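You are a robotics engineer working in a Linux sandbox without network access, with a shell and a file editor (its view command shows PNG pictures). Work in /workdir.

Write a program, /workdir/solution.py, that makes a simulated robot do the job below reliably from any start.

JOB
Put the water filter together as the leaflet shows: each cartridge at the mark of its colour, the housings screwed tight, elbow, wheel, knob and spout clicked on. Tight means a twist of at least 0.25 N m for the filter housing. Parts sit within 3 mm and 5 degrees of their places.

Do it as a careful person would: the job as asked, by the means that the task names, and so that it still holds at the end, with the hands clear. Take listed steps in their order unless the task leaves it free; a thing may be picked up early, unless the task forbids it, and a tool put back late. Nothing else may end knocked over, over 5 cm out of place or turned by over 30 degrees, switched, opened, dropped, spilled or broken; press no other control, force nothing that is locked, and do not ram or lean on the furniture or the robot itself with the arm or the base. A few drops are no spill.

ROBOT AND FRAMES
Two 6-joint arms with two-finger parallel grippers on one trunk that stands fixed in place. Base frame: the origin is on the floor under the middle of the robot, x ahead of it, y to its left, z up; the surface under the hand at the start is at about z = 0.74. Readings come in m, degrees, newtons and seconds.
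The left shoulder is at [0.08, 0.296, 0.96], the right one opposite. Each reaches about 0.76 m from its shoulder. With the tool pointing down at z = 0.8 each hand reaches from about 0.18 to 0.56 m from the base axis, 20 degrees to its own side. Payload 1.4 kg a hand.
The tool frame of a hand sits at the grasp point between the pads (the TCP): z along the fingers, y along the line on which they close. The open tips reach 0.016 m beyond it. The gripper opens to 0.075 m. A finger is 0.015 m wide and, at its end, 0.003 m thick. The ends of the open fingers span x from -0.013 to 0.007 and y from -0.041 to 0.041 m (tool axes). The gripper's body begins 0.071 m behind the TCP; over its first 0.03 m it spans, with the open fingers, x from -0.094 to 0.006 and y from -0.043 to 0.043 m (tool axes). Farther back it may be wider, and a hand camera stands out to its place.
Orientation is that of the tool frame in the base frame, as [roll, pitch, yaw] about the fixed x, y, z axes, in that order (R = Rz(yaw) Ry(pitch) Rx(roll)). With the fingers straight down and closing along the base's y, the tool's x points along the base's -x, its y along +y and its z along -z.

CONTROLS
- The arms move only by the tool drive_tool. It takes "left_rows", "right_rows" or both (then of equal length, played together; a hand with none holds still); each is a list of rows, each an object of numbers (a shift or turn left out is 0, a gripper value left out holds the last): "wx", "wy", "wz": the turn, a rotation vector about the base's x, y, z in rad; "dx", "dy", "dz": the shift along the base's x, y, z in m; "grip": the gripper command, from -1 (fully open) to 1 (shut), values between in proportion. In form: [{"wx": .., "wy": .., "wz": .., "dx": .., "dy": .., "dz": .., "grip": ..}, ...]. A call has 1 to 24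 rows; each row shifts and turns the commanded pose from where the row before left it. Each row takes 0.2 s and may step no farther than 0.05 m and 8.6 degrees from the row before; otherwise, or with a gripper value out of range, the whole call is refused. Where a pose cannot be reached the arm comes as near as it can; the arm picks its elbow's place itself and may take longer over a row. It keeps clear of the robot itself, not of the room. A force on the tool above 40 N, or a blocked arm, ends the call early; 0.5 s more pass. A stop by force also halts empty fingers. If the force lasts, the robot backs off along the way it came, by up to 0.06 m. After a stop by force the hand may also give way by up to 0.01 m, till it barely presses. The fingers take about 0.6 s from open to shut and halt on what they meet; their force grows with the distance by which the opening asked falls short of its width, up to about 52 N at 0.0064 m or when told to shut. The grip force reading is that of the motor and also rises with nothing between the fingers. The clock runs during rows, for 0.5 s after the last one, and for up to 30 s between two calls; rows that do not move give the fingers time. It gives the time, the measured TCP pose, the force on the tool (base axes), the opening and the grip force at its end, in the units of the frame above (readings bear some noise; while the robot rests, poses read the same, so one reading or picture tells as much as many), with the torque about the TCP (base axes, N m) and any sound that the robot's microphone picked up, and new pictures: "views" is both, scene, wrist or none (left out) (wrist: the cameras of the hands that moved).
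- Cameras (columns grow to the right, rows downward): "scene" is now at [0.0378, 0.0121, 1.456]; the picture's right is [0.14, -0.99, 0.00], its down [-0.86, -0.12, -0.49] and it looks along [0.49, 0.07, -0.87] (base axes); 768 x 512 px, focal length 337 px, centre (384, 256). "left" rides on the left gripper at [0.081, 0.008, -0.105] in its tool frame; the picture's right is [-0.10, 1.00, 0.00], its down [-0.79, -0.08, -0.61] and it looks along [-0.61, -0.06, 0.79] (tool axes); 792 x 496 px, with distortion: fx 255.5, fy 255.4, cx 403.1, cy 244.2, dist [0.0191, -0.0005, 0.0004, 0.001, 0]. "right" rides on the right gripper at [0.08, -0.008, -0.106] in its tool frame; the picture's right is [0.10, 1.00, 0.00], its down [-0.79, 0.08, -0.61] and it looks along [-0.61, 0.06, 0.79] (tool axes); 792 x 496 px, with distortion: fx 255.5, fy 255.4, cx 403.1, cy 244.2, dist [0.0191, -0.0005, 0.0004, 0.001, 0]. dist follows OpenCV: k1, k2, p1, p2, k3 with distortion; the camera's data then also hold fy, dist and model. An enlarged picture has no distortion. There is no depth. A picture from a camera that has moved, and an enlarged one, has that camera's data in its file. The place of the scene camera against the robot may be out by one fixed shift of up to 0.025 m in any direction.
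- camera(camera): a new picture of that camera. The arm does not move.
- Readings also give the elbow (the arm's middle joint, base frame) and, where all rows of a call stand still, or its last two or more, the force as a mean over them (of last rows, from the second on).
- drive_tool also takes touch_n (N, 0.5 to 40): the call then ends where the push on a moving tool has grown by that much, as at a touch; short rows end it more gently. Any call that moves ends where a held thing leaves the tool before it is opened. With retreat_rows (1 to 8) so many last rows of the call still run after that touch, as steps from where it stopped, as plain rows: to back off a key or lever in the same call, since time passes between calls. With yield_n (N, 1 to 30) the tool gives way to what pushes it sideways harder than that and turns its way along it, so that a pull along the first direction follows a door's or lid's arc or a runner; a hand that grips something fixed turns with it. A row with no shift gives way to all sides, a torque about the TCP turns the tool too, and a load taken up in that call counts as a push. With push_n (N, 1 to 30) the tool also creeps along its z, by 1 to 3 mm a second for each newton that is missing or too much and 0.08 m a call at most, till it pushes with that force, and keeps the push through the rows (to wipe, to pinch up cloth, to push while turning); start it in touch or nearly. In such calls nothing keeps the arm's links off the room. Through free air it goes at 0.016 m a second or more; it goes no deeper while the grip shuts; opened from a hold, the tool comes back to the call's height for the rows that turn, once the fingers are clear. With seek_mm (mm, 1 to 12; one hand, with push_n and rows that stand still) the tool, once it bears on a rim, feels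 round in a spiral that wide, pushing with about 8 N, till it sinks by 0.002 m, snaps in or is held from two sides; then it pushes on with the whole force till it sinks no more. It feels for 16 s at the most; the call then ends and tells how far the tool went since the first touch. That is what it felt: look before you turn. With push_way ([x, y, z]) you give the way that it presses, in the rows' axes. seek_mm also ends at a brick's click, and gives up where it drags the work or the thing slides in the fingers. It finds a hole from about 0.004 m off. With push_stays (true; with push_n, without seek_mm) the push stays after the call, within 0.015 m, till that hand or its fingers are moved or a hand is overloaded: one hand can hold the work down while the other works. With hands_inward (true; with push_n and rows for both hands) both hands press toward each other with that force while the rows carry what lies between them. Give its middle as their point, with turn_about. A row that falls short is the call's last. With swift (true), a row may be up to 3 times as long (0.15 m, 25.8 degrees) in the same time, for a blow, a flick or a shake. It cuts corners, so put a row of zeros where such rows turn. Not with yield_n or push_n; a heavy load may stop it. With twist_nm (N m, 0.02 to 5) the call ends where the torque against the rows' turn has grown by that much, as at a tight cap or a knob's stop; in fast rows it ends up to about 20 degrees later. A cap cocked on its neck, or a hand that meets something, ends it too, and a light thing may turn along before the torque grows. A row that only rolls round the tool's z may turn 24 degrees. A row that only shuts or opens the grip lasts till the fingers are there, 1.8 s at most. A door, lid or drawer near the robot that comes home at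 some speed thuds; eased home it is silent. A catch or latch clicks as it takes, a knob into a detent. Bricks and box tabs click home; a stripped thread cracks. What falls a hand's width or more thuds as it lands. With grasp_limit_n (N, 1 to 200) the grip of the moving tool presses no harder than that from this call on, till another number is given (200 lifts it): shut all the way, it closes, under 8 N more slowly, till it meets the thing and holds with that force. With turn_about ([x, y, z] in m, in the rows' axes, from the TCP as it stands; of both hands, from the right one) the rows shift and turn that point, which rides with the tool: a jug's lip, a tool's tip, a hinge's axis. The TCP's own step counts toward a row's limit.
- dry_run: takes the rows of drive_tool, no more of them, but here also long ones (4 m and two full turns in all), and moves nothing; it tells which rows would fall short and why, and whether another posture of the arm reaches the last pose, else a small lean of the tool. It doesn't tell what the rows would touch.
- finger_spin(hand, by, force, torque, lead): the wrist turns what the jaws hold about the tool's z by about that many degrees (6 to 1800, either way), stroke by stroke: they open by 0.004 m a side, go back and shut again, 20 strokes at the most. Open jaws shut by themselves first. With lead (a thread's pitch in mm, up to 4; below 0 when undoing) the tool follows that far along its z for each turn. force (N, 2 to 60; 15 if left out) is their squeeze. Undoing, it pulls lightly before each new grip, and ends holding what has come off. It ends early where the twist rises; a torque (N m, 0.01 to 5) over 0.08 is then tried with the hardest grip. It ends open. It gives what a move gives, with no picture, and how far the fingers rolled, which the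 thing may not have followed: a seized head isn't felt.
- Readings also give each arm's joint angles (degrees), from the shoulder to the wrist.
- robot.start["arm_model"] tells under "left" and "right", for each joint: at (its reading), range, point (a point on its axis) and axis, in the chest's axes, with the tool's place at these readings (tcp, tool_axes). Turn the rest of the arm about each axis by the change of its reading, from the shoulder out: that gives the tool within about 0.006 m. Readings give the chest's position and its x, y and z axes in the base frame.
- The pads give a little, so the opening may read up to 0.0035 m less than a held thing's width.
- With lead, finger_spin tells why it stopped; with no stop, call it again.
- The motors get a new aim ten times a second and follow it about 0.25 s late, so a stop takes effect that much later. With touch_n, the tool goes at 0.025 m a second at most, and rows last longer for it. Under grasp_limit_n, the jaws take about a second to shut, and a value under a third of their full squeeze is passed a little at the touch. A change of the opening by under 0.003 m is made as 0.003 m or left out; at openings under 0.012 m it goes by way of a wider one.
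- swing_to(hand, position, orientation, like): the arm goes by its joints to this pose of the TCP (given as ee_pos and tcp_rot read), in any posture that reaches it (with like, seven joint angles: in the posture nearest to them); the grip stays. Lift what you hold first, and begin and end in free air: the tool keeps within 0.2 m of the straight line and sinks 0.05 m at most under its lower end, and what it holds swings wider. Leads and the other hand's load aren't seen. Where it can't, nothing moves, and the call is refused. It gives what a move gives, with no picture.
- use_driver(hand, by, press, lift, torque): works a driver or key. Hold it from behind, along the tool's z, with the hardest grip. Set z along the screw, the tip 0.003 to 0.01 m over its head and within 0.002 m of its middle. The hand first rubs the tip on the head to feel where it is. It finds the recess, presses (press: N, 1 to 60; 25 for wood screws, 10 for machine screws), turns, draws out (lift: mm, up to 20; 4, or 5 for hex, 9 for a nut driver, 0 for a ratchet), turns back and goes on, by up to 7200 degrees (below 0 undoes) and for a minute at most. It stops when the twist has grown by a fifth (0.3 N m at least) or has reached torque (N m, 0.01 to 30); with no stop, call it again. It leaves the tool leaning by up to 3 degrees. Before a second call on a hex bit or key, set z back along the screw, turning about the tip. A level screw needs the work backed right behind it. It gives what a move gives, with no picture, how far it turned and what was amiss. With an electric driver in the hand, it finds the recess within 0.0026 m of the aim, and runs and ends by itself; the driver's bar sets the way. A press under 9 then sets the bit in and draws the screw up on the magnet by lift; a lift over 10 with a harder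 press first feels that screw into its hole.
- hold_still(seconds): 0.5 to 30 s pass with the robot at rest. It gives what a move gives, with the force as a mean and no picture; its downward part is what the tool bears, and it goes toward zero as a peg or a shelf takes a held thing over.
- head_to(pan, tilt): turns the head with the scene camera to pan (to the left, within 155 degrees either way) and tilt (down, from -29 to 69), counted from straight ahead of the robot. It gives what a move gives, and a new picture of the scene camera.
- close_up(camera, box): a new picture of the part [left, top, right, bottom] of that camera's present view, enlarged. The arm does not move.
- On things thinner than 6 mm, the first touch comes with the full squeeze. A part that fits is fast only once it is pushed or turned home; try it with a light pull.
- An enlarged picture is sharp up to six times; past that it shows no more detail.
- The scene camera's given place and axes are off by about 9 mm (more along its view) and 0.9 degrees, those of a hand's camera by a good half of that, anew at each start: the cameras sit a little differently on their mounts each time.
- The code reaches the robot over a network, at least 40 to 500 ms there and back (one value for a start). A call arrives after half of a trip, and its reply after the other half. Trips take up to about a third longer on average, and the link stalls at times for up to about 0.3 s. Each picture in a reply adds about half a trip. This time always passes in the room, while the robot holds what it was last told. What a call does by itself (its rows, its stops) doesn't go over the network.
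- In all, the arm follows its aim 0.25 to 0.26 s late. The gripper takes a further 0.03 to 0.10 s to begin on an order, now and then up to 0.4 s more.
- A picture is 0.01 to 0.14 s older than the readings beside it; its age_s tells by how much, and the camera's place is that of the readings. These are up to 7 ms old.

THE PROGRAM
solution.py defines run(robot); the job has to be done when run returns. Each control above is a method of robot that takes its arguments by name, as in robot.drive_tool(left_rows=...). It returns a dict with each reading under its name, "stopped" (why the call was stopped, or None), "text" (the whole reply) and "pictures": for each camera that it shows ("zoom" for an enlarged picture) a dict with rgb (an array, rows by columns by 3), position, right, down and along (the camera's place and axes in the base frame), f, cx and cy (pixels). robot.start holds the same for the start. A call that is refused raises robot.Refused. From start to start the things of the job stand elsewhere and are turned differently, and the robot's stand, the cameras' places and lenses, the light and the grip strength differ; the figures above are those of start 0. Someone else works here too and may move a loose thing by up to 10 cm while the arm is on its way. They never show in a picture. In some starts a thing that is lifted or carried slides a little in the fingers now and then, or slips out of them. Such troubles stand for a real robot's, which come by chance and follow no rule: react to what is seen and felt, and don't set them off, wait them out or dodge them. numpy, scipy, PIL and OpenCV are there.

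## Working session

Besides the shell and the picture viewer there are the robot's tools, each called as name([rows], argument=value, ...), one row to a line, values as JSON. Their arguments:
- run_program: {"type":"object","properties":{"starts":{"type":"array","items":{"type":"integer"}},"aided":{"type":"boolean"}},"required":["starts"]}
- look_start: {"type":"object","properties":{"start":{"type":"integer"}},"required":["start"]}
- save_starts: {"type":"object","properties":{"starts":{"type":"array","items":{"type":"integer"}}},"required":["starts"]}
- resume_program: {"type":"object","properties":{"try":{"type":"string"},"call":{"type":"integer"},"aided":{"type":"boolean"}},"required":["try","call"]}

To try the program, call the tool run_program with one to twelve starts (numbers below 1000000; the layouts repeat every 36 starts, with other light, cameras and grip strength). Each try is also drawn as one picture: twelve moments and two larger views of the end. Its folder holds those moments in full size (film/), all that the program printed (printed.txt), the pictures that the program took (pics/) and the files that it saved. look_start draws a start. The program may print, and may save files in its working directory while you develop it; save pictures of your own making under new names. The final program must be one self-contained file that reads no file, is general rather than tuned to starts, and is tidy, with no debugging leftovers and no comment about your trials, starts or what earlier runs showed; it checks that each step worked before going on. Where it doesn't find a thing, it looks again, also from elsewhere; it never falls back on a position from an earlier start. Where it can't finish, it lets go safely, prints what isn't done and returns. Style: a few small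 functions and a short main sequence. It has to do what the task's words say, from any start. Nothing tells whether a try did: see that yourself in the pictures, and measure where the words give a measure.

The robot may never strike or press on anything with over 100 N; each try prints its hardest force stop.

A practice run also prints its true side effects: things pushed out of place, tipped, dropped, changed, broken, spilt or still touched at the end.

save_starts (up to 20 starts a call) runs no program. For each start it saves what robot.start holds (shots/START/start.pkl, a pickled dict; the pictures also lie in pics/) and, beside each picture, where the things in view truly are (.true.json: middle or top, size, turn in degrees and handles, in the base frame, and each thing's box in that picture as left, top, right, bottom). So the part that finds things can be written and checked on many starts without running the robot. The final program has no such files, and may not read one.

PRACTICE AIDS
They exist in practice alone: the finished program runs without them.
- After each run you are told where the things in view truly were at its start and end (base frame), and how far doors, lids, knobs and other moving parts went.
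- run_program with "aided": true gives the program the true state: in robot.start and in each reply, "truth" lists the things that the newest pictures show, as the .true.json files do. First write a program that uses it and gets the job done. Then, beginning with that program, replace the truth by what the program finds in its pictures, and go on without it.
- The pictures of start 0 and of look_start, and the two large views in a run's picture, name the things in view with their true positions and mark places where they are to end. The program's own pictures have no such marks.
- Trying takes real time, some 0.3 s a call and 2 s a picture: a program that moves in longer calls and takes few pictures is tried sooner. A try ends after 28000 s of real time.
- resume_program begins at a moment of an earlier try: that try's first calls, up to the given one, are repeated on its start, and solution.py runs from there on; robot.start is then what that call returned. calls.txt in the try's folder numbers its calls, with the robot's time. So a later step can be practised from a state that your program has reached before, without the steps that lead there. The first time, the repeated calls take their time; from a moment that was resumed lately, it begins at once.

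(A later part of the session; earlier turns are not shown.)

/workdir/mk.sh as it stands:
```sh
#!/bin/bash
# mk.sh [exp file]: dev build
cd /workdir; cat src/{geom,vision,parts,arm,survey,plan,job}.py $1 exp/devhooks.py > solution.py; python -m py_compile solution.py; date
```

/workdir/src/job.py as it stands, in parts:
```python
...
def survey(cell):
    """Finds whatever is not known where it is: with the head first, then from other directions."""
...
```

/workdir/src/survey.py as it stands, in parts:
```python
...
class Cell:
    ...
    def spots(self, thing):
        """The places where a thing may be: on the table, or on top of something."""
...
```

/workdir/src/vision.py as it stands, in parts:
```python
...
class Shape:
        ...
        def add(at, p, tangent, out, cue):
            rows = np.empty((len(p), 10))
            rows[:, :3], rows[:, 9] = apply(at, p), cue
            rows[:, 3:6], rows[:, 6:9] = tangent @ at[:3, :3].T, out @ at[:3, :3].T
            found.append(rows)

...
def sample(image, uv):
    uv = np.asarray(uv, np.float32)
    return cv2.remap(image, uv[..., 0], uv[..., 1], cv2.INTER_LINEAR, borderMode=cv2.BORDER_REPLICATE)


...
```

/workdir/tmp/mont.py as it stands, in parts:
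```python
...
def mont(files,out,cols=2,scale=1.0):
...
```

```bash
cd /workdir && cat src/survey.py src/plan.py src/job.py exp/devhooks.py exp/e7.py
```

```text
# ---------------------------------------------------------------- finding things


class Thing:
    """One thing of the kit. Its pose counts from its carrier: the base, the arm that holds it, or nothing."""

    def __init__(self, kind):
        self.kind, self.carrier, self.local, self.views = kind, None, None, []

    @property
    def X(self):
        return self.frame() @ self.local

    def frame(self):
        return np.eye(4) if self.carrier is None else self.carrier.tool() if isinstance(self.carrier, Arm) else self.carrier.X

    def put(self, X, carrier=None):
        self.carrier = carrier
        self.local = inv(self.frame()) @ X

    @property
    def middle(self):
        return apply(self.X, self.kind.middle)

    @property
    def body(self):
        return self.kind.shape, self.X


def tints(view):
    """Each pixel's colour as counted from the table's."""
    spots = lattice(np.arange(0.24, 0.76, 0.02), np.arange(-0.56, 0.57, 0.02), TABLE)
    colours = sample(view.log, view.pixels(spots[view.shows(spots)])[None])[0]
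    blueness = colours[:, 2] - colours[:, 0]
    table = np.median(colours[blueness >= np.percentile(blueness, 55)], 0)
    return (view.log - table) @ np.array([[1 / 3, 1, 0], [1 / 3, -1, -1], [1 / 3, 0, 1]], np.float32)


def likeness(tint, colour):
    """From 0 to 1, how near tints come to a colour."""
    tolerance = np.r_[0.33, [0.025 + 0.22 * norm(colour[1:])] * 2] + [0, 0.03, 0.03] * np.array(colour[0] < -0.8)
    return np.exp(-0.5 * (((tint - colour) / tolerance) ** 2).sum(-1)).astype(np.float32)


def table_top(view):
    """The table's outline, as far as the view shows it."""
    spots = np.stack(np.meshgrid(np.arange(0.05, 1.0, 0.01), np.arange(-0.9, 0.9, 0.01), TABLE, indexing="ij"), -1)[:, :, 0]
    tint = sample(tints(view), view.pixels(spots))
    plain = (np.abs(tint) < (0.5, 0.05, 0.05)).all(-1) & view.shows(spots)
    plain = cv2.morphologyEx(plain.astype(np.uint8), cv2.MORPH_OPEN, np.ones((3, 3)))
    _, labels, stats, _ = cv2.connectedComponentsWithStats(plain)
    return ConvexHull(spots[(plain > 0) & (stats[labels, cv2.CC_STAT_AREA] > 150)][:, :2]).equations


def inside(outline, points):
    """How far points lie inside an outline."""
    return -(points[..., :2] @ outline[:, :2].T + outline[:, 2]).max(-1)


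def proposals(kind, view, spots, known):
    """Poses on the spots, likeliest first, at which the view has the kind's colour outside the known bodies."""
    like = likeness(tints(view), kind.colour)
    for shape, X in known:
        for solid in shape.solids:
            cv2.fillConvexPoly(like, cv2.convexHull(view.pixels(apply(X, solid.corners)).round().astype(np.int32)), 0)
    like = cv2.GaussianBlur(like, (0, 0), 0.8)
    near = cv2.dilate(like, np.ones((5, 5)))
    scores, poses = [], []
    for lie in kind.lies:
        for turned in kind.yaws(lie, 24 if kind.radius < 0.12 else 60) @ lie:
            dots, blanks = apply(turned, kind.dots), apply(turned, kind.blanks)
            dots = dots[~hidden([(kind.shape, turned)], dots, view.eye - spots.mean(0))]
            at = spots[sample(near, view.pixels((spots + dots[len(dots) // 2])[:, None]))[:, 0] > 0.15][:30000]
            if len(at):
                values = sample(like, view.pixels(at[:, None] + np.r_[dots, blanks]))
                score = values[:, :len(dots)].mean(1) - values[:, len(dots):].sum(1) / max(1, len(blanks))
                best = np.argsort(-score)[:60]
                scores += list(score[best])
                poses += list(pose(p=at[best]) @ turned)
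    order = np.argsort(scores)[::-1]
    return [poses[i] for i in order if scores[i] > max(0.12, 0.3 * scores[order[0]])]


def clusters(kind, poses, count):
    """Up to so many groups of poses; those of a group lie at one place, and differ clearly from each other."""
    groups = []
    for X in poses:
        group = next((g for g in groups if norm(apply(X - g[0], kind.middle)) < 0.9 * kind.radius), None)
        axes = [2] if kind.round else [0, 2]
        if group is None and len(groups) < count:
            groups.append([X])
        elif group and len(group) < (24 if kind in (ELBOW, SPOUT) else 6):
            if all(abs(X[2, 3] - Y[2, 3]) > 8 * MM or norm((X - Y)[:3, axes].T).max() > 0.4 for Y in group):
                group.append(X)
    return groups


class Cell:
    """The robot, and what it knows of the things on the table."""

    def __init__(self, robot):
        self.robot, self.arms, self.outline = robot, [], None
        self.arms, self.head = [Arm(self, hand) for hand in SIDE], Head(self)
        self.base, self.leaflet, self.rest, self.block, self.wheel, self.knob, self.elbow, self.spout = map(
            Thing, (BASE, LEAFLET, REST, BLOCK, WHEEL, KNOB, ELBOW, SPOUT))
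        self.rings, self.cartridges, self.housings = [list(map(Thing, kinds)) for kinds in ([RING] * 3, CARTRIDGES, [HOUSING] * 3)]
        self.things = [self.base, self.leaflet, self.rest, self.block, *self.rings, *self.housings, *self.cartridges,
                       self.wheel, self.knob, self.spout, self.elbow]

    def other(self, arm):
        return self.arms[arm is self.arms[0]]

    def bodies(self, *without):
        return [thing.body for thing in self.things if thing.local is not None and thing not in without
                and (thing.carrier is not self.base or self.base.local is not None)]

    def fit(self, thing, guess, views, spread, rough=True):
        """Fits a thing in views in which other things may hide it."""
        others = self.bodies(thing) if thing is not self.leaflet else []
        return Fit(thing.kind.shape, guess, [view.behind(others) for view in views], apply(guess, thing.kind.middle), spread, rough)

    def spots(self, thing):
        """The places where a thing may be: on the table, or on top of something."""
        step = 0.008 if thing.kind.radius > 0.12 else 0.006
        spots = lattice(np.arange(0.1, 0.95, step), np.arange(-0.8, 0.8, step), TABLE)
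        spots = spots[inside(self.outline, spots) > 0]
        for under, half, height in ((self.rest, (0.14, 0.03), 14), (self.base, (0.2, 0.06), DECK)):
            if under.local is not None and thing.kind.grips:
                spots[(np.abs(apply(inv(under.X), spots)[:, :2]) < half).all(1), 2] += height * MM
        return spots

    def find(self, thing, eye, view):
        """Looks for a thing in a view and checks each likely place in an enlarged one."""
        kind, best = thing.kind, None
        known = [] if kind is RING else [body for body in self.bodies(thing) if body[0] is not BASE.shape or kind.colour[2] > -0.2]
        known += [ring.body for ring in self.rings if ring.local is not None and kind is RING]
        groups = clusters(kind, proposals(kind, view, self.spots(thing), known + view.screens), 5)
        spread = doubt((6, 6, 1.5), (1, 1, 6)) if kind.radius < 0.12 else doubt((12, 12, 1.5), (0.5, 0.5, 3))
        if kind is BASE:
            groups = [g[:3] + [X @ pose(rz(math.pi)) for X in g[:3]] for g in groups]
            spread = spread if self.head.level_known else doubt(12, (1, 1, 3))
        if kind is SPOUT and self.block.local is not None:
            groups.insert(0, in_block(self.block, 24))
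        for group in groups:
            close = eye.zoom(np.vstack([apply(X, kind.corners) for X in group]), 0.02)
            fit = max((self.fit(thing, X, [close], spread) for X in group), key=merit)
            best = fit if best is None or merit(fit) > merit(best) else best
            if merit(best) > 0.7:
                break
        if best is not None and merit(best) > 0.5:
            thing.put(best.X)
            thing.views = []
        return best


def in_block(block, count):
    """The spout's poses in its block, where it leans towards its outlet."""
    return list(pose(p=block.X[:3, 3]) @ pose(rz(circle(count))) @ shift(-1.3, 0, 4) @ pose(ry(4 * DEG)))


def merit(fit):
    return fit.share * min(1, fit.count / 60) + 1e-4 * fit.count


# ---------------------------------------------------------------- planning

TRUNK = Shape(box((-300, 110), (-190, 190), (0, 1700))), np.eye(4)


def clearance(arm, q, opening, bodies, load=None):
    """For each posture, how far the arm and the points that it carries stay from the bodies and the table."""
    points, radii = arm.balls(q, opening)
    if load is not None:
        points, radii = np.concatenate([points, apply(arm.tool(q), load)], -2), np.r_[radii, np.zeros(len(load))]
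    return (np.minimum(gaps(bodies, points), points[..., 2] - TABLE) - radii).min(-1)


def obstacles(arm, *without):
    return arm.cell.bodies(arm.held, *without) + arm.cell.other(arm).bodies() + [TRUNK]


def through(*stops):
    """A dense path through the given joint angles."""
    legs = [np.linspace(a, b, 2 + int(np.abs(b - a).max() / 0.035))[1:] for a, b in zip(stops, stops[1:])]
    return np.vstack([stops[0], *legs])


def route(arm, goal, bodies):
    """A path of joint angles to the goal that keeps the arm and its load clear of the bodies."""
    load = None if arm.held is None else apply(arm.held.local, arm.held.kind.corners)
    room = partial(clearance, arm, opening=arm.width, bodies=bodies, load=load)
    ends = np.array([arm.q, goal])
    near = room(ends) - 1.5 * MM

    def lifted(q, height):
        T = arm.tool(q)
        inward = unit((FOOT[arm.name] - T[:3, 3]) * [1, 1, 0])
        return arm.joints(pose(p=height * (UP + 0.5 * inward)) @ T)

    rng = np.random.default_rng(0)
    detours = [[]] + [[lifted(arm.q, a), lifted(goal, b)] for h in (0.03, 0.06, 0.1, 0.16) for a, b in ((h, 0), (0, h), (h, h))]
    for _ in range(120):
        a, b = [lifted(q, h) for q, h in zip(ends, rng.uniform(0, 0.15, 2))]
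        detours.append([a, (a + b) / 2 + rng.normal(size=6) * 0.3 - [0, 0.3, 0, 0, 0, 0], b])
    for wanted in (0.025, 0.01):
        for vias in detours:
            path = through(arm.q, *vias, goal)
            if margin(path).min() >= min(0, margin(ends).min()) - 0.01:
                tool = arm.tool(path)[:, :3, 3]
                needed = np.min([gap + 0.2 * norm(tool - end) for gap, end in zip(near, tool[[0, -1]])], 0).clip(max=wanted)
                if (room(path) >= needed).all():
                    return path
    raise Setback(f"no free way for the {arm.name} arm")


def travel(arm, T, *extra):
    goal = arm.joints(T)
    if np.abs(goal - arm.q).max() > 1.5 * DEG:
        arm.follow(route(arm, goal, obstacles(arm) + list(extra)), 0.8)


def park(arm, *extra):
    """Moves an arm to its side, out of the head camera's view."""
    side = SIDE[arm.name]
    travel(arm, pose(tool_axes(1.4 * side), (0.12, 0.58 * side, 1.0)), *extra)


def lookouts(arm, points, count, rng):
    """Postures, as unlike as can be, from which the hand's camera sees the points from well clear of everything."""
    n, middle = 3000, points.mean(0)
    heading = bearing(middle - FOOT[arm.name]) + rng.uniform(-0.7, 0.7, n)
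    R = tool_axes(heading, rng.uniform(0.1, 1.0, n)) @ rz(rng.uniform(-0.5, 0.5, n))
    q = arm.joints(pose(R, middle * [1, 1, 0] + rng.uniform((-0.25, -0.25, 0.88), (0.05, 0.25, 1.02), (n, 3))))
    q = q[margin(q) > 0.2]
    C = arm.camera(q)
    seen = np.array([Lens(arm.picture, T).shows(points, 50).mean() for T in C])
    q = q[(seen > 0.75) & (norm(C[:, :3, 3] - middle) < 0.36)][:250]
    q = q[clearance(arm, q, OPEN, obstacles(arm)) > 0.045]
    chosen = list(q[np.argsort(norm(q - q.mean(0)))[:1]]) if len(q) else []
    while 0 < len(chosen) < count:
        chosen.append(q[norm(q[:, None] - chosen).min(1).argmax()])
    return chosen


# ---------------------------------------------------------------- getting ready


def survey(cell):
    """Finds whatever is not known where it is: with the head first, then from other directions."""
    for pan, tilt in ((0, 53), (22, 50), (-22, 50)):
        missing = [thing for thing in cell.things if thing.local is None]
        if not missing:
            return
        cell.head.turn(pan, tilt)
        view = cell.head.whole()
        if cell.outline is None:
            cell.outline = table_top(view)
        for thing in missing:
            fit = cell.find(thing, cell.head, view)
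            if thing is cell.base and thing.local is not None and not cell.head.level_known:
                thing.put(cell.head.level(thing.X))
                view = cell.head.whole()
                cell.outline = table_top(view)


def calibrate(arm):
    """Learns where the fingers are in the hand's camera, and where that camera truly is as the arm moves."""
    cell, T = arm.cell, arm.tool()
    view = arm.zoom(apply(T, lattice((-0.03, 0.005), (-0.055, 0.055), (-0.03, 0.016))), 0.015)
    view = View(view.picture, inv(T) @ view.T)
    fit = Fit(finger_shape(arm.width / MM), np.eye(4), [view], np.zeros(3), doubt(5, 0.4))
    if fit.share > 0.6:
        arm.sight(fit, np.eye(4), view.T, doubt(0.2, 1), True)
    marks = apply(cell.base.X, lattice((-0.17, -0.1, -0.015, 0.07, 0.16), (-0.04, 0.03), DECK * MM))
    stops = lookouts(arm, marks, 8, np.random.default_rng(0))
    for i in range(len(stops)):
        travel(arm, arm.tool(stops.pop(0 if i == 0 else norm(stops - arm.q).argmin())))
        view = arm.zoom(marks, 0.04)
        known = len(arm.sightings)
        spread = doubt(*[(14, 3), (10, 2.5), (7, 1.5), (5, 1)][min(max(known - 1, 0), 3)])
        fit = Fit(BASE.shape, cell.base.X, [view.behind(cell.bodies(cell.base))], view.eye + 0.12 * view.T[:3, 2], spread)
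        if fit.share > 0.6:
            arm.sight(fit, cell.base.X, view.T, doubt(0.4, 0.1))


# ---- dev hooks
import time, pickle, traceback
np.set_printoptions(precision=2, suppress=True, linewidth=220)
LOG, FITS, DEV = [], [], dict(n=0, draw=True, t=0.0, truth={})
_log = open('log.txt', 'w')
def say(*a):
    print('[%d %.0fs]' % (len(LOG), DEV['t']), *a, file=_log, flush=True)
class Recorder:
    def __init__(s, r):
        s._r, s.start, s.Refused = r, r.start, r.Refused; s._truth(r.start)
    def _truth(s, r):
        t = r.get('truth')
        if t:
            DEV['truth'] = t
    def __getattr__(s, name):
        def call(**k):
            r = getattr(s._r, name)(**k)
            LOG.append((name, k, {a: b for a, b in r.items() if a != 'pictures'}))
            DEV['t'] = r.get('time_s') or DEV['t']; s._truth(r)
            extra = [k for k in r if not k.startswith(('left', 'right', 'chest', 'head')) and k not in ('stopped', 'text', 'time_s', 'pictures', 'truth')]
            if r.get('stopped') or extra: say('  !!', name, r.get('stopped'), {k: r[k] for k in extra})
            return r
        return call
def overlay(view, shape, X, name):
    im = view.rgb[:, :, ::-1].copy()
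    t = Trace(view, shape, X, X[:3, 3], gap=5); o, c = t.match(2)
    for uv, oo, cc in zip(t.uv, o, c):
        cv2.circle(im, tuple((uv * 8).round().astype(int)), 8, (0, 255, 0) if abs(oo) < 1.3 and cc > .3 else (0, 0, 255), -1, cv2.LINE_AA, 3)
    cv2.putText(im, name, (5, 20), 0, .7, (0, 255, 255), 2)
    cv2.imwrite('f%04d_%s.jpg' % (len(LOG), name.split()[0]), im)
_Fit = Fit.__init__
def _fit(self, shape, guess, views, pivot, spread, rough=True):
    _Fit(self, shape, guess, views, pivot, spread, rough)
    self.shape, self.views, self.guess = shape, views, guess
Fit.__init__ = _fit
def report(fit, name):
    if fit is None: return say(name, 'no fit')
    s = step_between(fit.guess, fit.X, fit.pivot)
    say('  fit', name, 'share %.2f n %d' % (fit.share, fit.count), 'at', fit.X[:3, 3] / MM, 'step', s[:3] / MM, s[3:] / DEG, 'sd', np.sqrt(np.diag(fit.covariance))[:3] / MM)
    if DEV['draw']: overlay(fit.views[0], fit.shape, fit.X, '%s %.2f' % (name.replace(' ', '_'), fit.share))
_find = Cell.find
def _find2(self, thing, eye, view):
    t = time.process_time(); fit = _find(self, thing, eye, view); report(fit, 'find ' + thing.kind.name); return fit
Cell.find = _find2
_sight = Arm.sight
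def _sight2(self, fit, *a, **k):
    _sight(self, fit, *a, **k); report(fit, 'sight ' + self.name)
Arm.sight = _sight2
_run = run
def run(robot):
    try: _run(Recorder(robot))
    except Exception:
        say(traceback.format_exc()); print(traceback.format_exc()[-600:])
    pickle.dump(LOG, open('log.pkl', 'wb')); say('cpu', time.process_time())
def run(robot):
    cell=Cell(robot)
    for arm in cell.arms: park(arm,(Shape(box((150,900),(-800,800),(0,920))),np.eye(4)))
    survey(cell)
    for arm in cell.arms:
        calibrate(arm);say(arm.errors[:10]/DEG,arm.errors[10:13]/MM,arm.errors[13:16]/DEG,arm.errors[16:19]/MM,arm.errors[19:]/DEG)
        park(arm)
    pickle.dump(([(t.kind.name,t.local) for t in cell.things],[(a.errors,a.sightings,a.mount) for a in cell.arms]),open('cell.pkl','wb'))
```

```bash
cd /workdir && python - <<'E'
import re
s=open('src/survey.py').read()
s=s.replace("""            at = spots[sample(near,""","""            if len(dots) < 0.2 * len(kind.dots):
                continue
            at = spots[sample(near,""")
open('src/survey.py','w').write(s)
s=open('exp/devhooks.py').read()
s=s.replace("if r.get('stopped') or extra:","if name not in ('camera','close_up','head_to') and (r.get('stopped') or extra):")
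open('exp/devhooks.py','w').write(s)
E
./mk.sh exp/e7.py; cat tmp/dev.py tmp/mont.py tmp/t15.py
```

```text
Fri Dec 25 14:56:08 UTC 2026
import json,pickle,glob,sys,time,os
for f in ('geom','vision','parts','arm','survey','plan','job'):
    if os.path.exists(f'/workdir/src/{f}.py'): exec(compile(open(f'/workdir/src/{f}.py').read(),f,'exec'))
sys.path.insert(0,'/workdir/tmp')
from mont import mont
np.set_printoptions(precision=2,suppress=True,linewidth=200)
def loadpic(f):
    p=json.load(open(f.replace('.png','.json')));p['rgb']=cv2.imread(f)[:,:,::-1].copy();return p
def loadview(f):
    p=loadpic(f);return View(p,camera_pose(p))
def draw(view,shape,X,im=None,k=1):
    t=Trace(view,shape,X,X[:3,3],gap=5)
    if im is None:
        im=view.rgb[:,:,::-1].copy()
        if k!=1: im=cv2.resize(im,None,fx=k,fy=k,interpolation=cv2.INTER_CUBIC)
    o,c=t.match(2)
    for uv,oo,cc in zip(t.uv,o,c):
        cv2.circle(im,tuple((((uv+0.5)*k-0.5)*8).round().astype(int)),8,(0,255,0) if abs(oo)<1.3 and cc>.3 else (0,0,255),-1,cv2.LINE_AA,3)
    return im
from scipy.spatial import cKDTree
def bundle(maker,D,keys,views,Xs,iters=8,spread=doubt(8,2.5),reaches=None,guess=None,sig=2.0):
    D=dict(D);Xs=list(Xs);guess=guess or list(Xs)
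    for it in range(iters):
        reach=(reaches or [12,10,8,6,4,3,2,2,2,2,2,2])[it]
        S=maker(D);Ss=[maker({**D,k:D[k]+0.01}) for k in keys]
        H=np.eye(len(keys))/sig**2;g=np.zeros(len(keys));keep=[];res=[]
        for i,v in enumerate(views):
            piv=Xs[i][:3,3]
            t=Trace(v,S,Xs[i],piv);o,c=t.match(reach)
            Jd=np.zeros((len(o),len(keys)))
            for j,s in enumerate(Ss):
                t2=Trace(v,s,Xs[i],piv)
                d,ix=cKDTree(np.c_[t2.points,t2.normal*1e-3]).query(np.c_[t.points,t.normal*1e-3])
                Jd[:,j]=np.where(d<1e-4,((t2.uv[ix]-t.uv)*t.normal).sum(1)/0.01,0)
            w=c/(1+(o/(0.5*reach))**2)**2
            P=np.linalg.inv(spread@spread.T)
            A=t.J.T@(t.J*w[:,None])+P;Bm=t.J.T@(Jd*w[:,None]);b=t.J.T@(w*o)-P@step_between(guess[i],Xs[i],piv)
            Ai=np.linalg.inv(A)
            H+=Jd.T@(Jd*w[:,None])-Bm.T@Ai@Bm;g+=Jd.T@(w*o)-Bm.T@Ai@b
            keep.append((Ai,Bm,b,piv));res.append(np.mean((abs(o)<1)&(c>.3)))
        dd=np.linalg.solve(H,g)
        for j,k in enumerate(keys):D[k]+=dd[j]
        for i,(Ai,Bm,b,piv) in enumerate(keep): Xs[i]=nudged(Xs[i],Ai@(b-Bm@dd),piv)
    sd=np.sqrt(np.diag(np.linalg.inv(H)))
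    print('share',np.array(res));print(', '.join('%s=%.2f(%.2f)'%(k,D[k],s) for k,s in zip(keys,sd)))
    return D,Xs
import sys,cv2,numpy as np
def mont(files,out,cols=2,scale=1.0):
    ims=[cv2.imread(f) if isinstance(f,str) else f for f in files]
    h=max(i.shape[0] for i in ims);w=max(i.shape[1] for i in ims)
    rows=(len(ims)+cols-1)//cols
    M=np.zeros((rows*h,cols*w,3),np.uint8)
    for k,i in enumerate(ims):
        M[(k//cols)*h:(k//cols)*h+i.shape[0],(k%cols)*w:(k%cols)*w+i.shape[1]]=i
    if scale!=1: M=cv2.resize(M,None,fx=scale,fy=scale,interpolation=cv2.INTER_AREA if scale<1 else cv2.INTER_CUBIC)
    cv2.imwrite(out,M)
if __name__=='__main__':
    mont(sys.argv[4:],sys.argv[1],int(sys.argv[2]),float(sys.argv[3]))
exec(open('/workdir/tmp/dev.py').read())
kinds=[BASE,LEAFLET,REST,BLOCK,RING,*CARTRIDGES,HOUSING,WHEEL,KNOB,ELBOW];ims=[]
for s in map(int,sys.argv[1:]):
    v=loadview(glob.glob(f'/workdir/shots/{s}/pics/*scene.png')[0]);top=table_top(v);im=v.rgb[:,:,::-1].copy()
    known=[];t0=time.time()
    for k in kinds:
        st=0.008 if k.radius>.1 else 0.006
        spots=lattice(np.arange(.15,.95,st),np.arange(-.75,.75,st),TABLE+(0.014 if k is RING else 0));spots=spots[inside(top,spots)>0.01]
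        t=time.time();G=clusters(k,proposals(k,v,spots,[b for b in known if k is not RING]),3 if k in(RING,HOUSING) else 1)
        if s==int(sys.argv[1]):print(k.name,len(spots),round(time.time()-t,2),[len(g) for g in G])
        for g in G:
            known.append((k.shape,g[0]))
            for p in v.pixels(apply(g[0],k.dots)):cv2.circle(im,tuple(p.round().astype(int)),1,(0,0,255),-1)
            cv2.putText(im,k.name[:7],tuple(v.pixels(g[0][:3,3]).astype(int)+[0,18]),0,.4,(0,255,255))
    ims.append(im[60:400])
mont(ims,'/workdir/tmp/m.png',2,1.2)
```

run_program(starts=[8])

```text
start 8: the program ran to its end; ended at 58 s after 85 calls; force stops 0; side effects: none; picture: runs/013_start8/film.png
truly, at the start (base frame, m): filter base middle [0.454, 0.112, 0.769], turned -91.0 degrees; sealing ring middle [0.288, 0.146, 0.756], turned -87.0 degrees; sediment cartridge middle [0.528, 0.389, 0.785], turned 20.0 degrees; sealing ring middle [0.293, 0.056, 0.756], turned -87.0 degrees; carbon cartridge middle [0.51, 0.452, 0.785], turned -101.0 degrees; sealing ring middle [0.299, -0.034, 0.756], turned -87.0 degrees; mineral cartridge middle [0.337, 0.492, 0.785], turned -54.0 degrees; filter housing middle [0.33, -0.175, 0.768], turned -80.0 degrees; filter housing middle [0.343, -0.363, 0.768], turned -125.0 degrees; filter housing middle [0.503, -0.213, 0.768], turned 103.0 degrees; inlet elbow middle [0.4, 0.496, 0.749], turned -6.0 degrees; month wheel middle [0.304, 0.308, 0.746], turned -1.0 degrees; flow knob middle [0.26, -0.175, 0.751], turned 91.0 degrees; swan neck spout middle [0.626, -0.181, 0.829], turned -33.0 degrees; seal rest middle [0.293, 0.056, 0.747], turned -87.0 degrees; spout block middle [0.649, -0.146, 0.757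], turned -123.0 degrees
truly, at the end (base frame, m): filter base middle [0.454, 0.112, 0.769], turned -91.0 degrees; sealing ring middle [0.288, 0.146, 0.756], turned -87.0 degrees; sediment cartridge middle [0.528, 0.389, 0.785], turned 20.0 degrees; sealing ring middle [0.293, 0.056, 0.756], turned -87.0 degrees; carbon cartridge middle [0.51, 0.452, 0.785], turned -101.0 degrees; sealing ring middle [0.299, -0.034, 0.756], turned -87.0 degrees; mineral cartridge middle [0.337, 0.492, 0.785], turned -54.0 degrees; filter housing middle [0.33, -0.175, 0.768], turned -80.0 degrees; filter housing middle [0.343, -0.363, 0.768], turned -125.0 degrees; filter housing middle [0.503, -0.213, 0.768], turned 103.0 degrees; inlet elbow middle [0.4, 0.496, 0.749], turned -6.0 degrees; month wheel middle [0.304, 0.308, 0.746], turned -1.0 degrees; flow knob middle [0.26, -0.175, 0.751], turned 91.0 degrees; swan neck spout middle [0.626, -0.181, 0.829], turned -33.0 degrees
```

```bash
cd /workdir && cat runs/013_start8/log.txt; ls runs/013_start8 runs/013_start8/pics | head -120
```

```text
[5 12s]   fit find base share 0.94 n 387 at [452.61 101.79 752.33] step [ 0.4  -1.93 14.33] [-0.54 -0.41 -0.93] sd [0.35 0.12 0.54]
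[7 12s]   fit find leaflet share 1.00 n 98 at [640.38 180.29 741.82] step [ 1.15 -2.44  1.6 ] [0.47 0.13 1.33] sd [1.17 0.57 1.23]
[8 12s]   fit find seal rest share 0.78 n 143 at [287.38  52.77 740.15] step [ 3.41 -3.24  0.15] [ 0.05  0.19 -2.42] sd [0.39 0.38 1.1 ]
[9 12s]   fit find spout block share 0.81 n 110 at [ 641.59 -148.31  739.63] step [ 1.61 -2.3  -0.37] [-0.05  0.08 -0.01] sd [1.19 0.4  1.31]
[14 12s]   fit find ring share 0.45 n 119 at [281.05 143.31 754.16] step [1.05 1.3  0.16] [ 0.26 -0.15  0.01] sd [0.51 0.43 1.48]
[19 12s]   fit find ring share 0.45 n 120 at [287.31  51.82 754.16] step [ 1.31 -0.18  0.16] [-0.04 -0.27  0.  ] sd [0.55 0.22 1.48]
[24 12s]   fit find ring share 0.46 n 120 at [287.22  51.81 754.15] step [ 1.21 -0.19  0.15] [-0.07 -0.26  0.  ] sd [0.55 0.22 1.48]
[25 12s]   fit find housing share 0.78 n 236 at [ 314.28 -119.81  767.22] step [-3.75 -2.47 -1.32] [0.52 0.05 9.64] sd [0.44 0.33 1.06]
[26 12s]   fit find housing share 0.75 n 222 at [ 373.12 -318.75  766.34] step [ 4.74 -5.32 -1.69] [ 0.07  0.05 -5.29] sd [0.42 0.54 0.98]
[27 12s]   fit find housing share 0.88 n 180 at [ 511.95 -274.36  767.31] step [-4.04  1.47 -0.7 ] [-0.   -0.02 -1.41] sd [0.82 0.48 1.2 ]
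[28 12s]   fit find white cartridge share 0.77 n 83 at [521.36 385.63 740.21] step [1.39 3.65 0.21] [-0.02  0.04  0.01] sd [1.18 0.92 1.41]
[29 12s]   fit find black cartridge share 0.90 n 84 at [502.41 448.39 740.47] step [0.67 0.62 0.47] [-0.28  0.33 -0.  ] sd [0.99 0.97 1.41]
[30 12s]   fit find green cartridge share 0.78 n 87 at [330.32 488.79 740.26] step [-3.41 -0.81  0.25] [-0.5   0.34  0.01] sd [0.61 1.1  1.41]
[32 12s]   fit find wheel share 0.92 n 51 at [297.29 305.56 739.87] step [-0.72 -4.45 -0.13] [ 0.14 -0.07 -0.  ] sd [0.72 0.66 1.46]
[37 12s]   fit find knob share 0.35 n 60 at [ 259.   -184.46  754.52] step [-4.7   5.04 -0.19] [-0.02 -0.02  0.78] sd [0.58 0.54 1.48]
[38 12s]   fit find spout share 0.74 n 134 at [ 645.23 -148.2   743.42] step [2.24 0.02 0.12] [-0.48 -0.06 -0.9 ] sd [1.35 0.46 1.37]
[39 12s]   fit find elbow share 0.91 n 58 at [401.96 509.07 748.43] step [-0.7   3.27  0.16] [ 0.06 -0.13 -5.02] sd [0.75 1.03 1.45]
[46 36s]   fit find ring share 0.43 n 118 at [296.53 -37.6  754.08] step [-1.47  0.4   0.08] [-0.02 -0.25  0.  ] sd [0.58 0.25 1.48]
[51 36s]   fit find ring share 0.46 n 118 at [296.66 -37.62 754.08] step [-1.35  0.39  0.08] [-0.09 -0.27  0.  ] sd [0.59 0.25 1.48]
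[56 36s]   fit find ring share 0.46 n 118 at [290.87  50.46 754.09] step [-1.14 -1.54  0.09] [ 0.   -0.24  0.  ] sd [0.58 0.21 1.48]
[61 36s]   fit find knob share 0.33 n 57 at [ 262.33 -186.06  754.57] step [-1.28  3.53 -0.13] [0.02 0.02 0.1 ] sd [0.52 0.54 1.48]
[68 47s]   fit find ring share 0.43 n 119 at [291.09 -34.01 754.08] step [-0.91 -2.01  0.08] [ 0.06 -0.24  0.  ] sd [0.6  0.21 1.48]
[73 47s]   fit find ring share 0.43 n 119 at [291.16 -34.   754.09] step [-0.84 -2.    0.09] [ 0.05 -0.23 -0.  ] sd [0.6  0.2  1.48]
[78 47s]   fit find ring share 0.44 n 118 at [291.38 -33.97 754.09] step [-0.63 -1.97  0.09] [-0.03 -0.24 -0.  ] sd [0.6  0.2  1.48]
[83 47s]   fit find knob share 0.38 n 60 at [ 256.4  -182.41  754.66] step [ 0.95  2.85 -0.05] [-0.02 -0.01  0.47] sd [0.53 0.4  1.49]
[84 47s]   fit sight left share 0.99 n 106 at [-0.27  7.   -7.09] step [-0.27  7.   -7.09] [-0.07 -0.29 -0.  ] sd [0.22 0.18 0.57]
[84 47s] [-0.  0.  0.  0.  0.  0. -0. -0.  0. -0.] [-0. -0.  0.] [0. 0. 0.] [ 0.05 -6.69  6.81] [0.11 0.13 0.08]
[85 47s]   fit sight right share 0.99 n 95 at [1.88 5.24 3.01] step [1.88 5.24 3.01] [ 0.31 -0.14 -0.23] sd [0.22 0.18 0.61]
[85 47s] [-0.  0.  0. -0.  0.  0. -0.  0. -0.  0.] [-0.  0.  0.] [ 0. -0.  0.] [-1.79 -5.05 -2.92] [ 0.01 -0.03  0.11]
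[85 47s] cpu 14.377523206
runs/013_start8:
calls.txt
cell.pkl
f0005_find_base.jpg
f0007_find_leaflet.jpg
f0008_find_seal_rest.jpg
f0009_find_spout_block.jpg
f0014_find_ring.jpg
f0019_find_ring.jpg
f0024_find_ring.jpg
f0025_find_housing.jpg
f0026_find_housing.jpg
f0027_find_housing.jpg
f0028_find_white_cartridge.jpg
f0029_find_black_cartridge.jpg
f0030_find_green_cartridge.jpg
f0032_find_wheel.jpg
f0037_find_knob.jpg
f0038_find_spout.jpg
f0039_find_elbow.jpg
f0046_find_ring.jpg
f0051_find_ring.jpg
f0056_find_ring.jpg
f0061_find_knob.jpg
f0068_find_ring.jpg
f0073_find_ring.jpg
f0078_find_ring.jpg
f0083_find_knob.jpg
f0084_sight_left.jpg
f0085_sight_right.jpg
film
film.png
log.pkl
log.txt
pics
printed.txt
solution.py

runs/013_start8/pics:
000_left.json
000_left.png
000_right.json
000_right.png
000_scene.json
000_scene.png
004_scene.json
004_scene.png
005_scene.json
005_scene.png
006_zoom.json
006_zoom.png
007_scene.json
007_scene.png
008_zoom.json
008_zoom.png
009_zoom.json
009_zoom.png
010_zoom.json
010_zoom.png
011_zoom.json
011_zoom.png
012_zoom.json
012_zoom.png
013_zoom.json
013_zoom.png
014_zoom.json
014_zoom.png
015_zoom.json
015_zoom.png
016_zoom.json
016_zoom.png
017_zoom.json
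017_zoom.png
018_zoom.json
018_zoom.png
020_zoom.json
020_zoom.png
021_zoom.json
021_zoom.png
022_zoom.json
022_zoom.png
023_zoom.json
023_zoom.png
024_zoom.json
024_zoom.png
025_zoom.json
025_zoom.png
026_zoom.json
026_zoom.png
027_zoom.json
027_zoom.png
028_zoom.json
028_zoom.png
029_zoom.json
029_zoom.png
030_zoom.json
030_zoom.png
032_zoom.json
032_zoom.png
033_zoom.json
033_zoom.png
034_zoom.json
034_zoom.png
035_zoom.json
035_zoom.png
036_zoom.json
036_zoom.png
037_zoom.json
037_zoom.png
038_zoom.json
038_zoom.png
039_zoom.json
039_zoom.png
040_zoom.json
040_zoom.png
042_zoom.json
042_zoom.png
043_zoom.json
043_zoom.png
044_scene.json
```

```bash
cd /workdir && python tmp/mont.py tmp/m.png 4 0.62 runs/013_start8/f00{05,07,08,09,14,19,25,26,27,28,29,30,32,37,38,39}*.jpg
```

```text
(no output)
```

View /workdir/tmp/m.png

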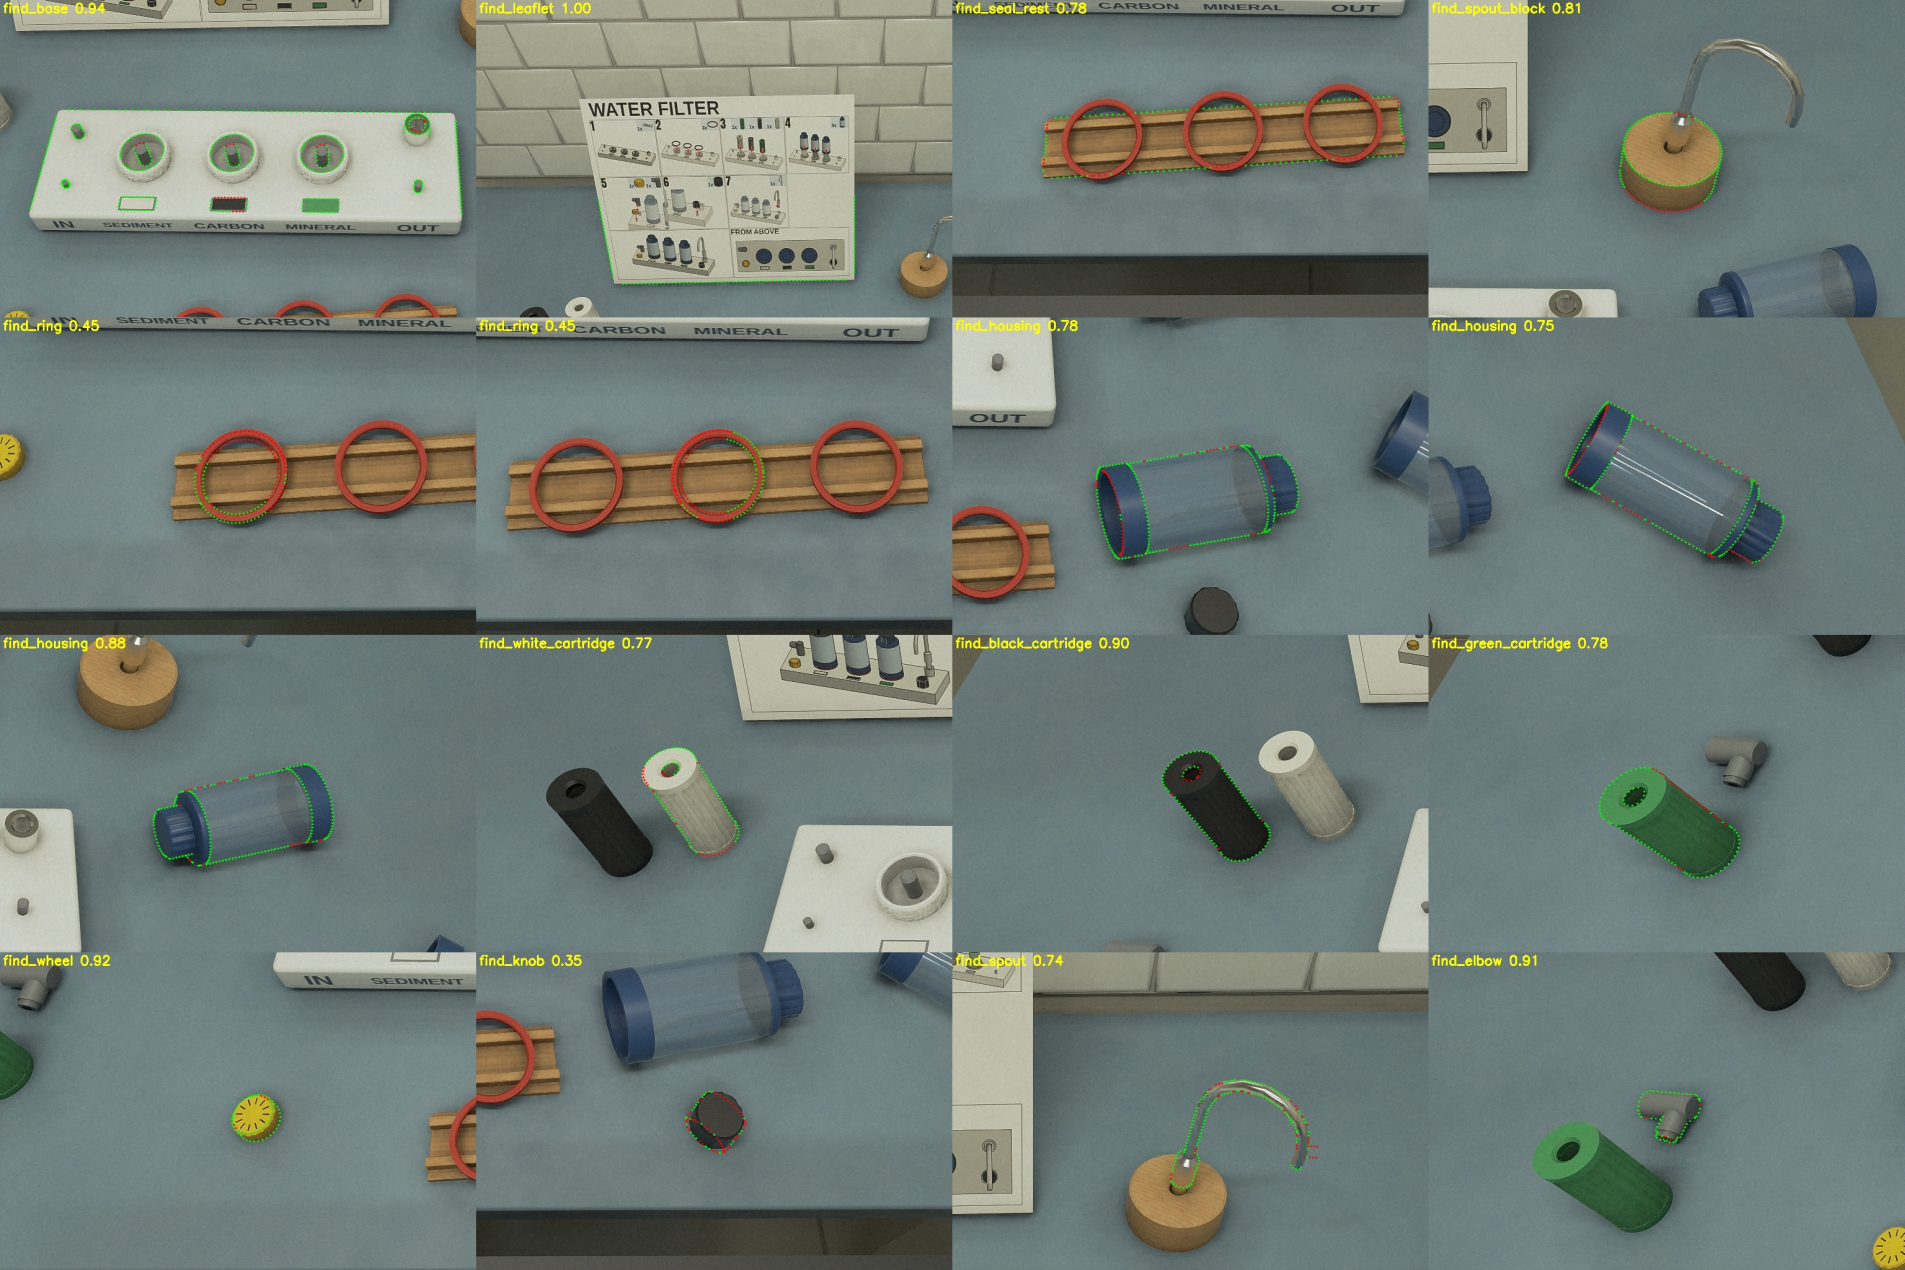

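```bash
cd /workdir && python - <<'E'
import cv2
from tmp.mont import mont
a=cv2.imread('runs/013_start8/f0019_find_ring.jpg')[140:370,290:500]
b=cv2.imread('runs/013_start8/f0037_find_knob.jpg')[160:390,280:490]
mont([a,b],'tmp/m.png',2,4)
E
cat runs/013_start8/pics/009_zoom.json; ls shots/8/pics; python -c "
import json
for t in json.load(open('/workdir/shots/8/pics/000_scene.true.json')): print(t)" | cut -c1-400
```

```text
{"position": [0.0508, 0.0, 1.4679], "right": [0.0, -1.0, 0.0], "down": [-0.7993, 0.0, -0.601], "along": [0.601, 0.0, -0.7993], "f": 1518.2, "cx": 536.1, "cy": -280.1, "age_s": 0.079}000_left.json
000_left.png
000_left.true.json
000_right.json
000_right.png
000_right.true.json
000_scene.json
000_scene.png
000_scene.true.json
time_s
things
```

View /workdir/tmp/m.png

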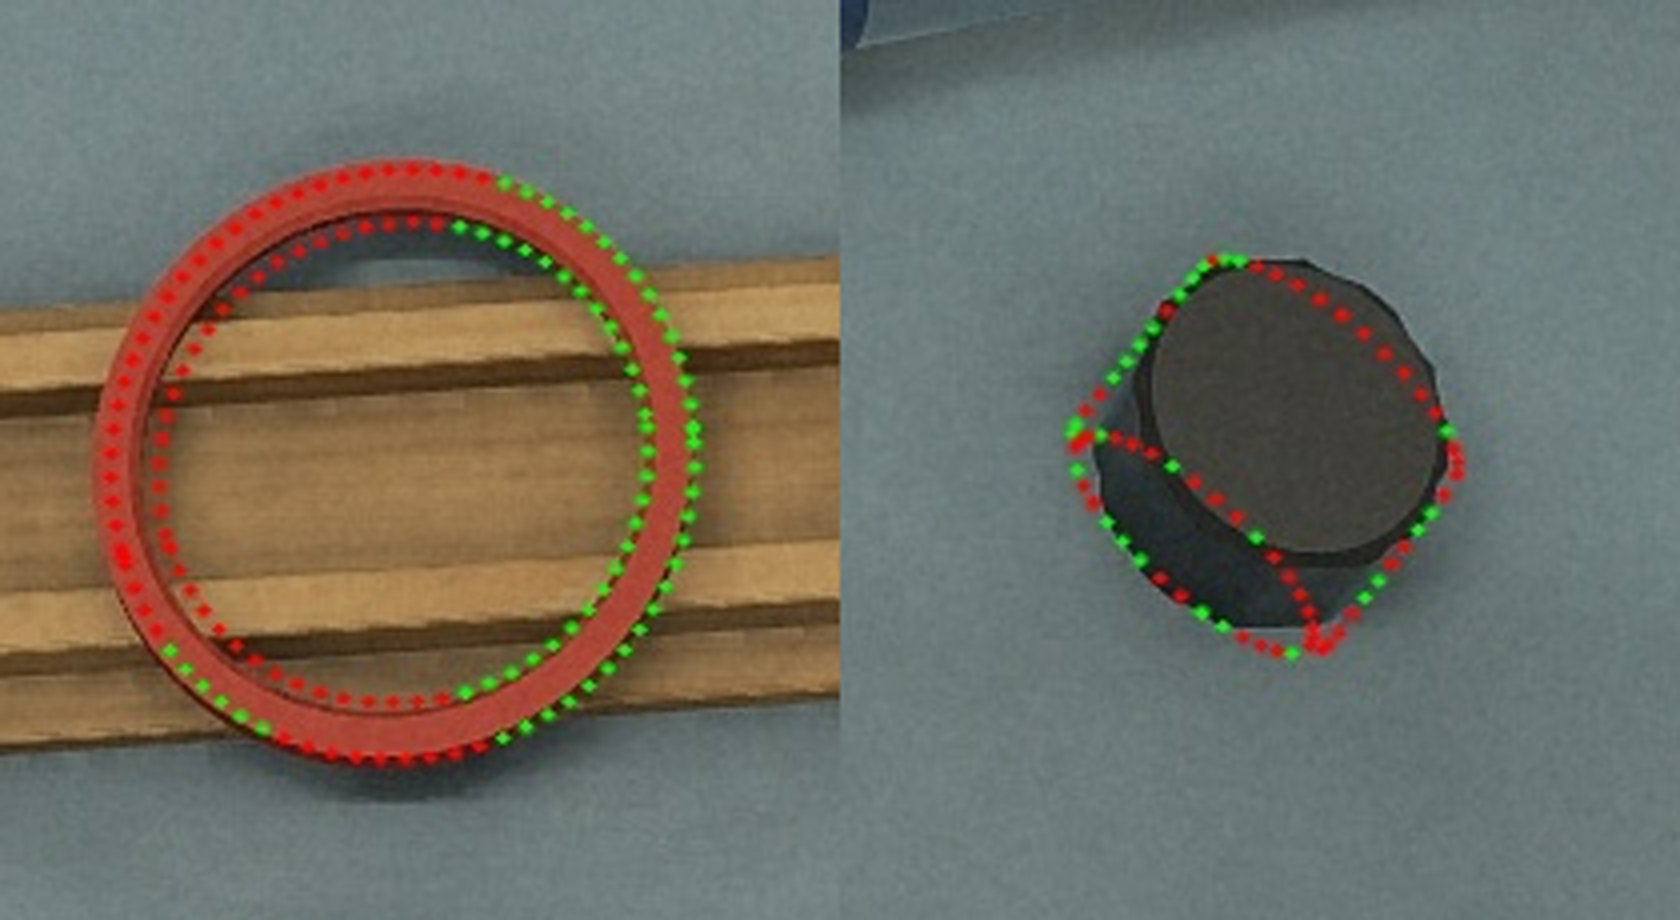

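```bash
cd /workdir && python -c "
import json,collections
S=collections.defaultdict(set)
for s in range(36):
    for t in json.load(open(f'/workdir/shots/{s}/pics/000_scene.true.json'))['things']:
        S[t['name'] if 'name' in t else str(t)[:20]].add(tuple(t.get('size',())))
for k,v in S.items(): print(k,v if len(v)<5 else list(v)[:5])
print(json.load(open(f'/workdir/shots/8/pics/000_scene.true.json'))['things'][:2])
"
```

```text
filter base {(0.4, 0.12, 0.059)}
sealing ring {(0.058, 0.058, 0.004)}
sediment cartridge {(0.037, 0.037, 0.09)}
carbon cartridge {(0.037, 0.037, 0.09)}
mineral cartridge {(0.037, 0.037, 0.09)}
filter housing {(0.057, 0.057, 0.12)}
inlet elbow {(0.034, 0.019, 0.034)}
month wheel {(0.028, 0.028, 0.013)}
flow knob {(0.03, 0.03, 0.022)}
swan neck spout {(0.018, 0.093, 0.17)}
seal rest {(0.27, 0.044, 0.014)}
spout block {(0.08, 0.08, 0.034)}
water filter leaflet {(0.42, 0.193, 0.265)}
[{'name': 'filter base', 'centre': [0.454, 0.112, 0.769], 'size': [0.4, 0.12, 0.059], 'yaw': -91.0, 'tilt': 0, 'foot_top_z': [0.74, 0.799], 'box': [263, 239, 417, 283]}, {'name': 'sealing ring', 'centre': [0.288, 0.146, 0.756], 'size': [0.058, 0.058, 0.004], 'yaw': -87.0, 'tilt': 0, 'foot_top_z': [0.754, 0.758], 'box': [312, 309, 337, 333]}]
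```

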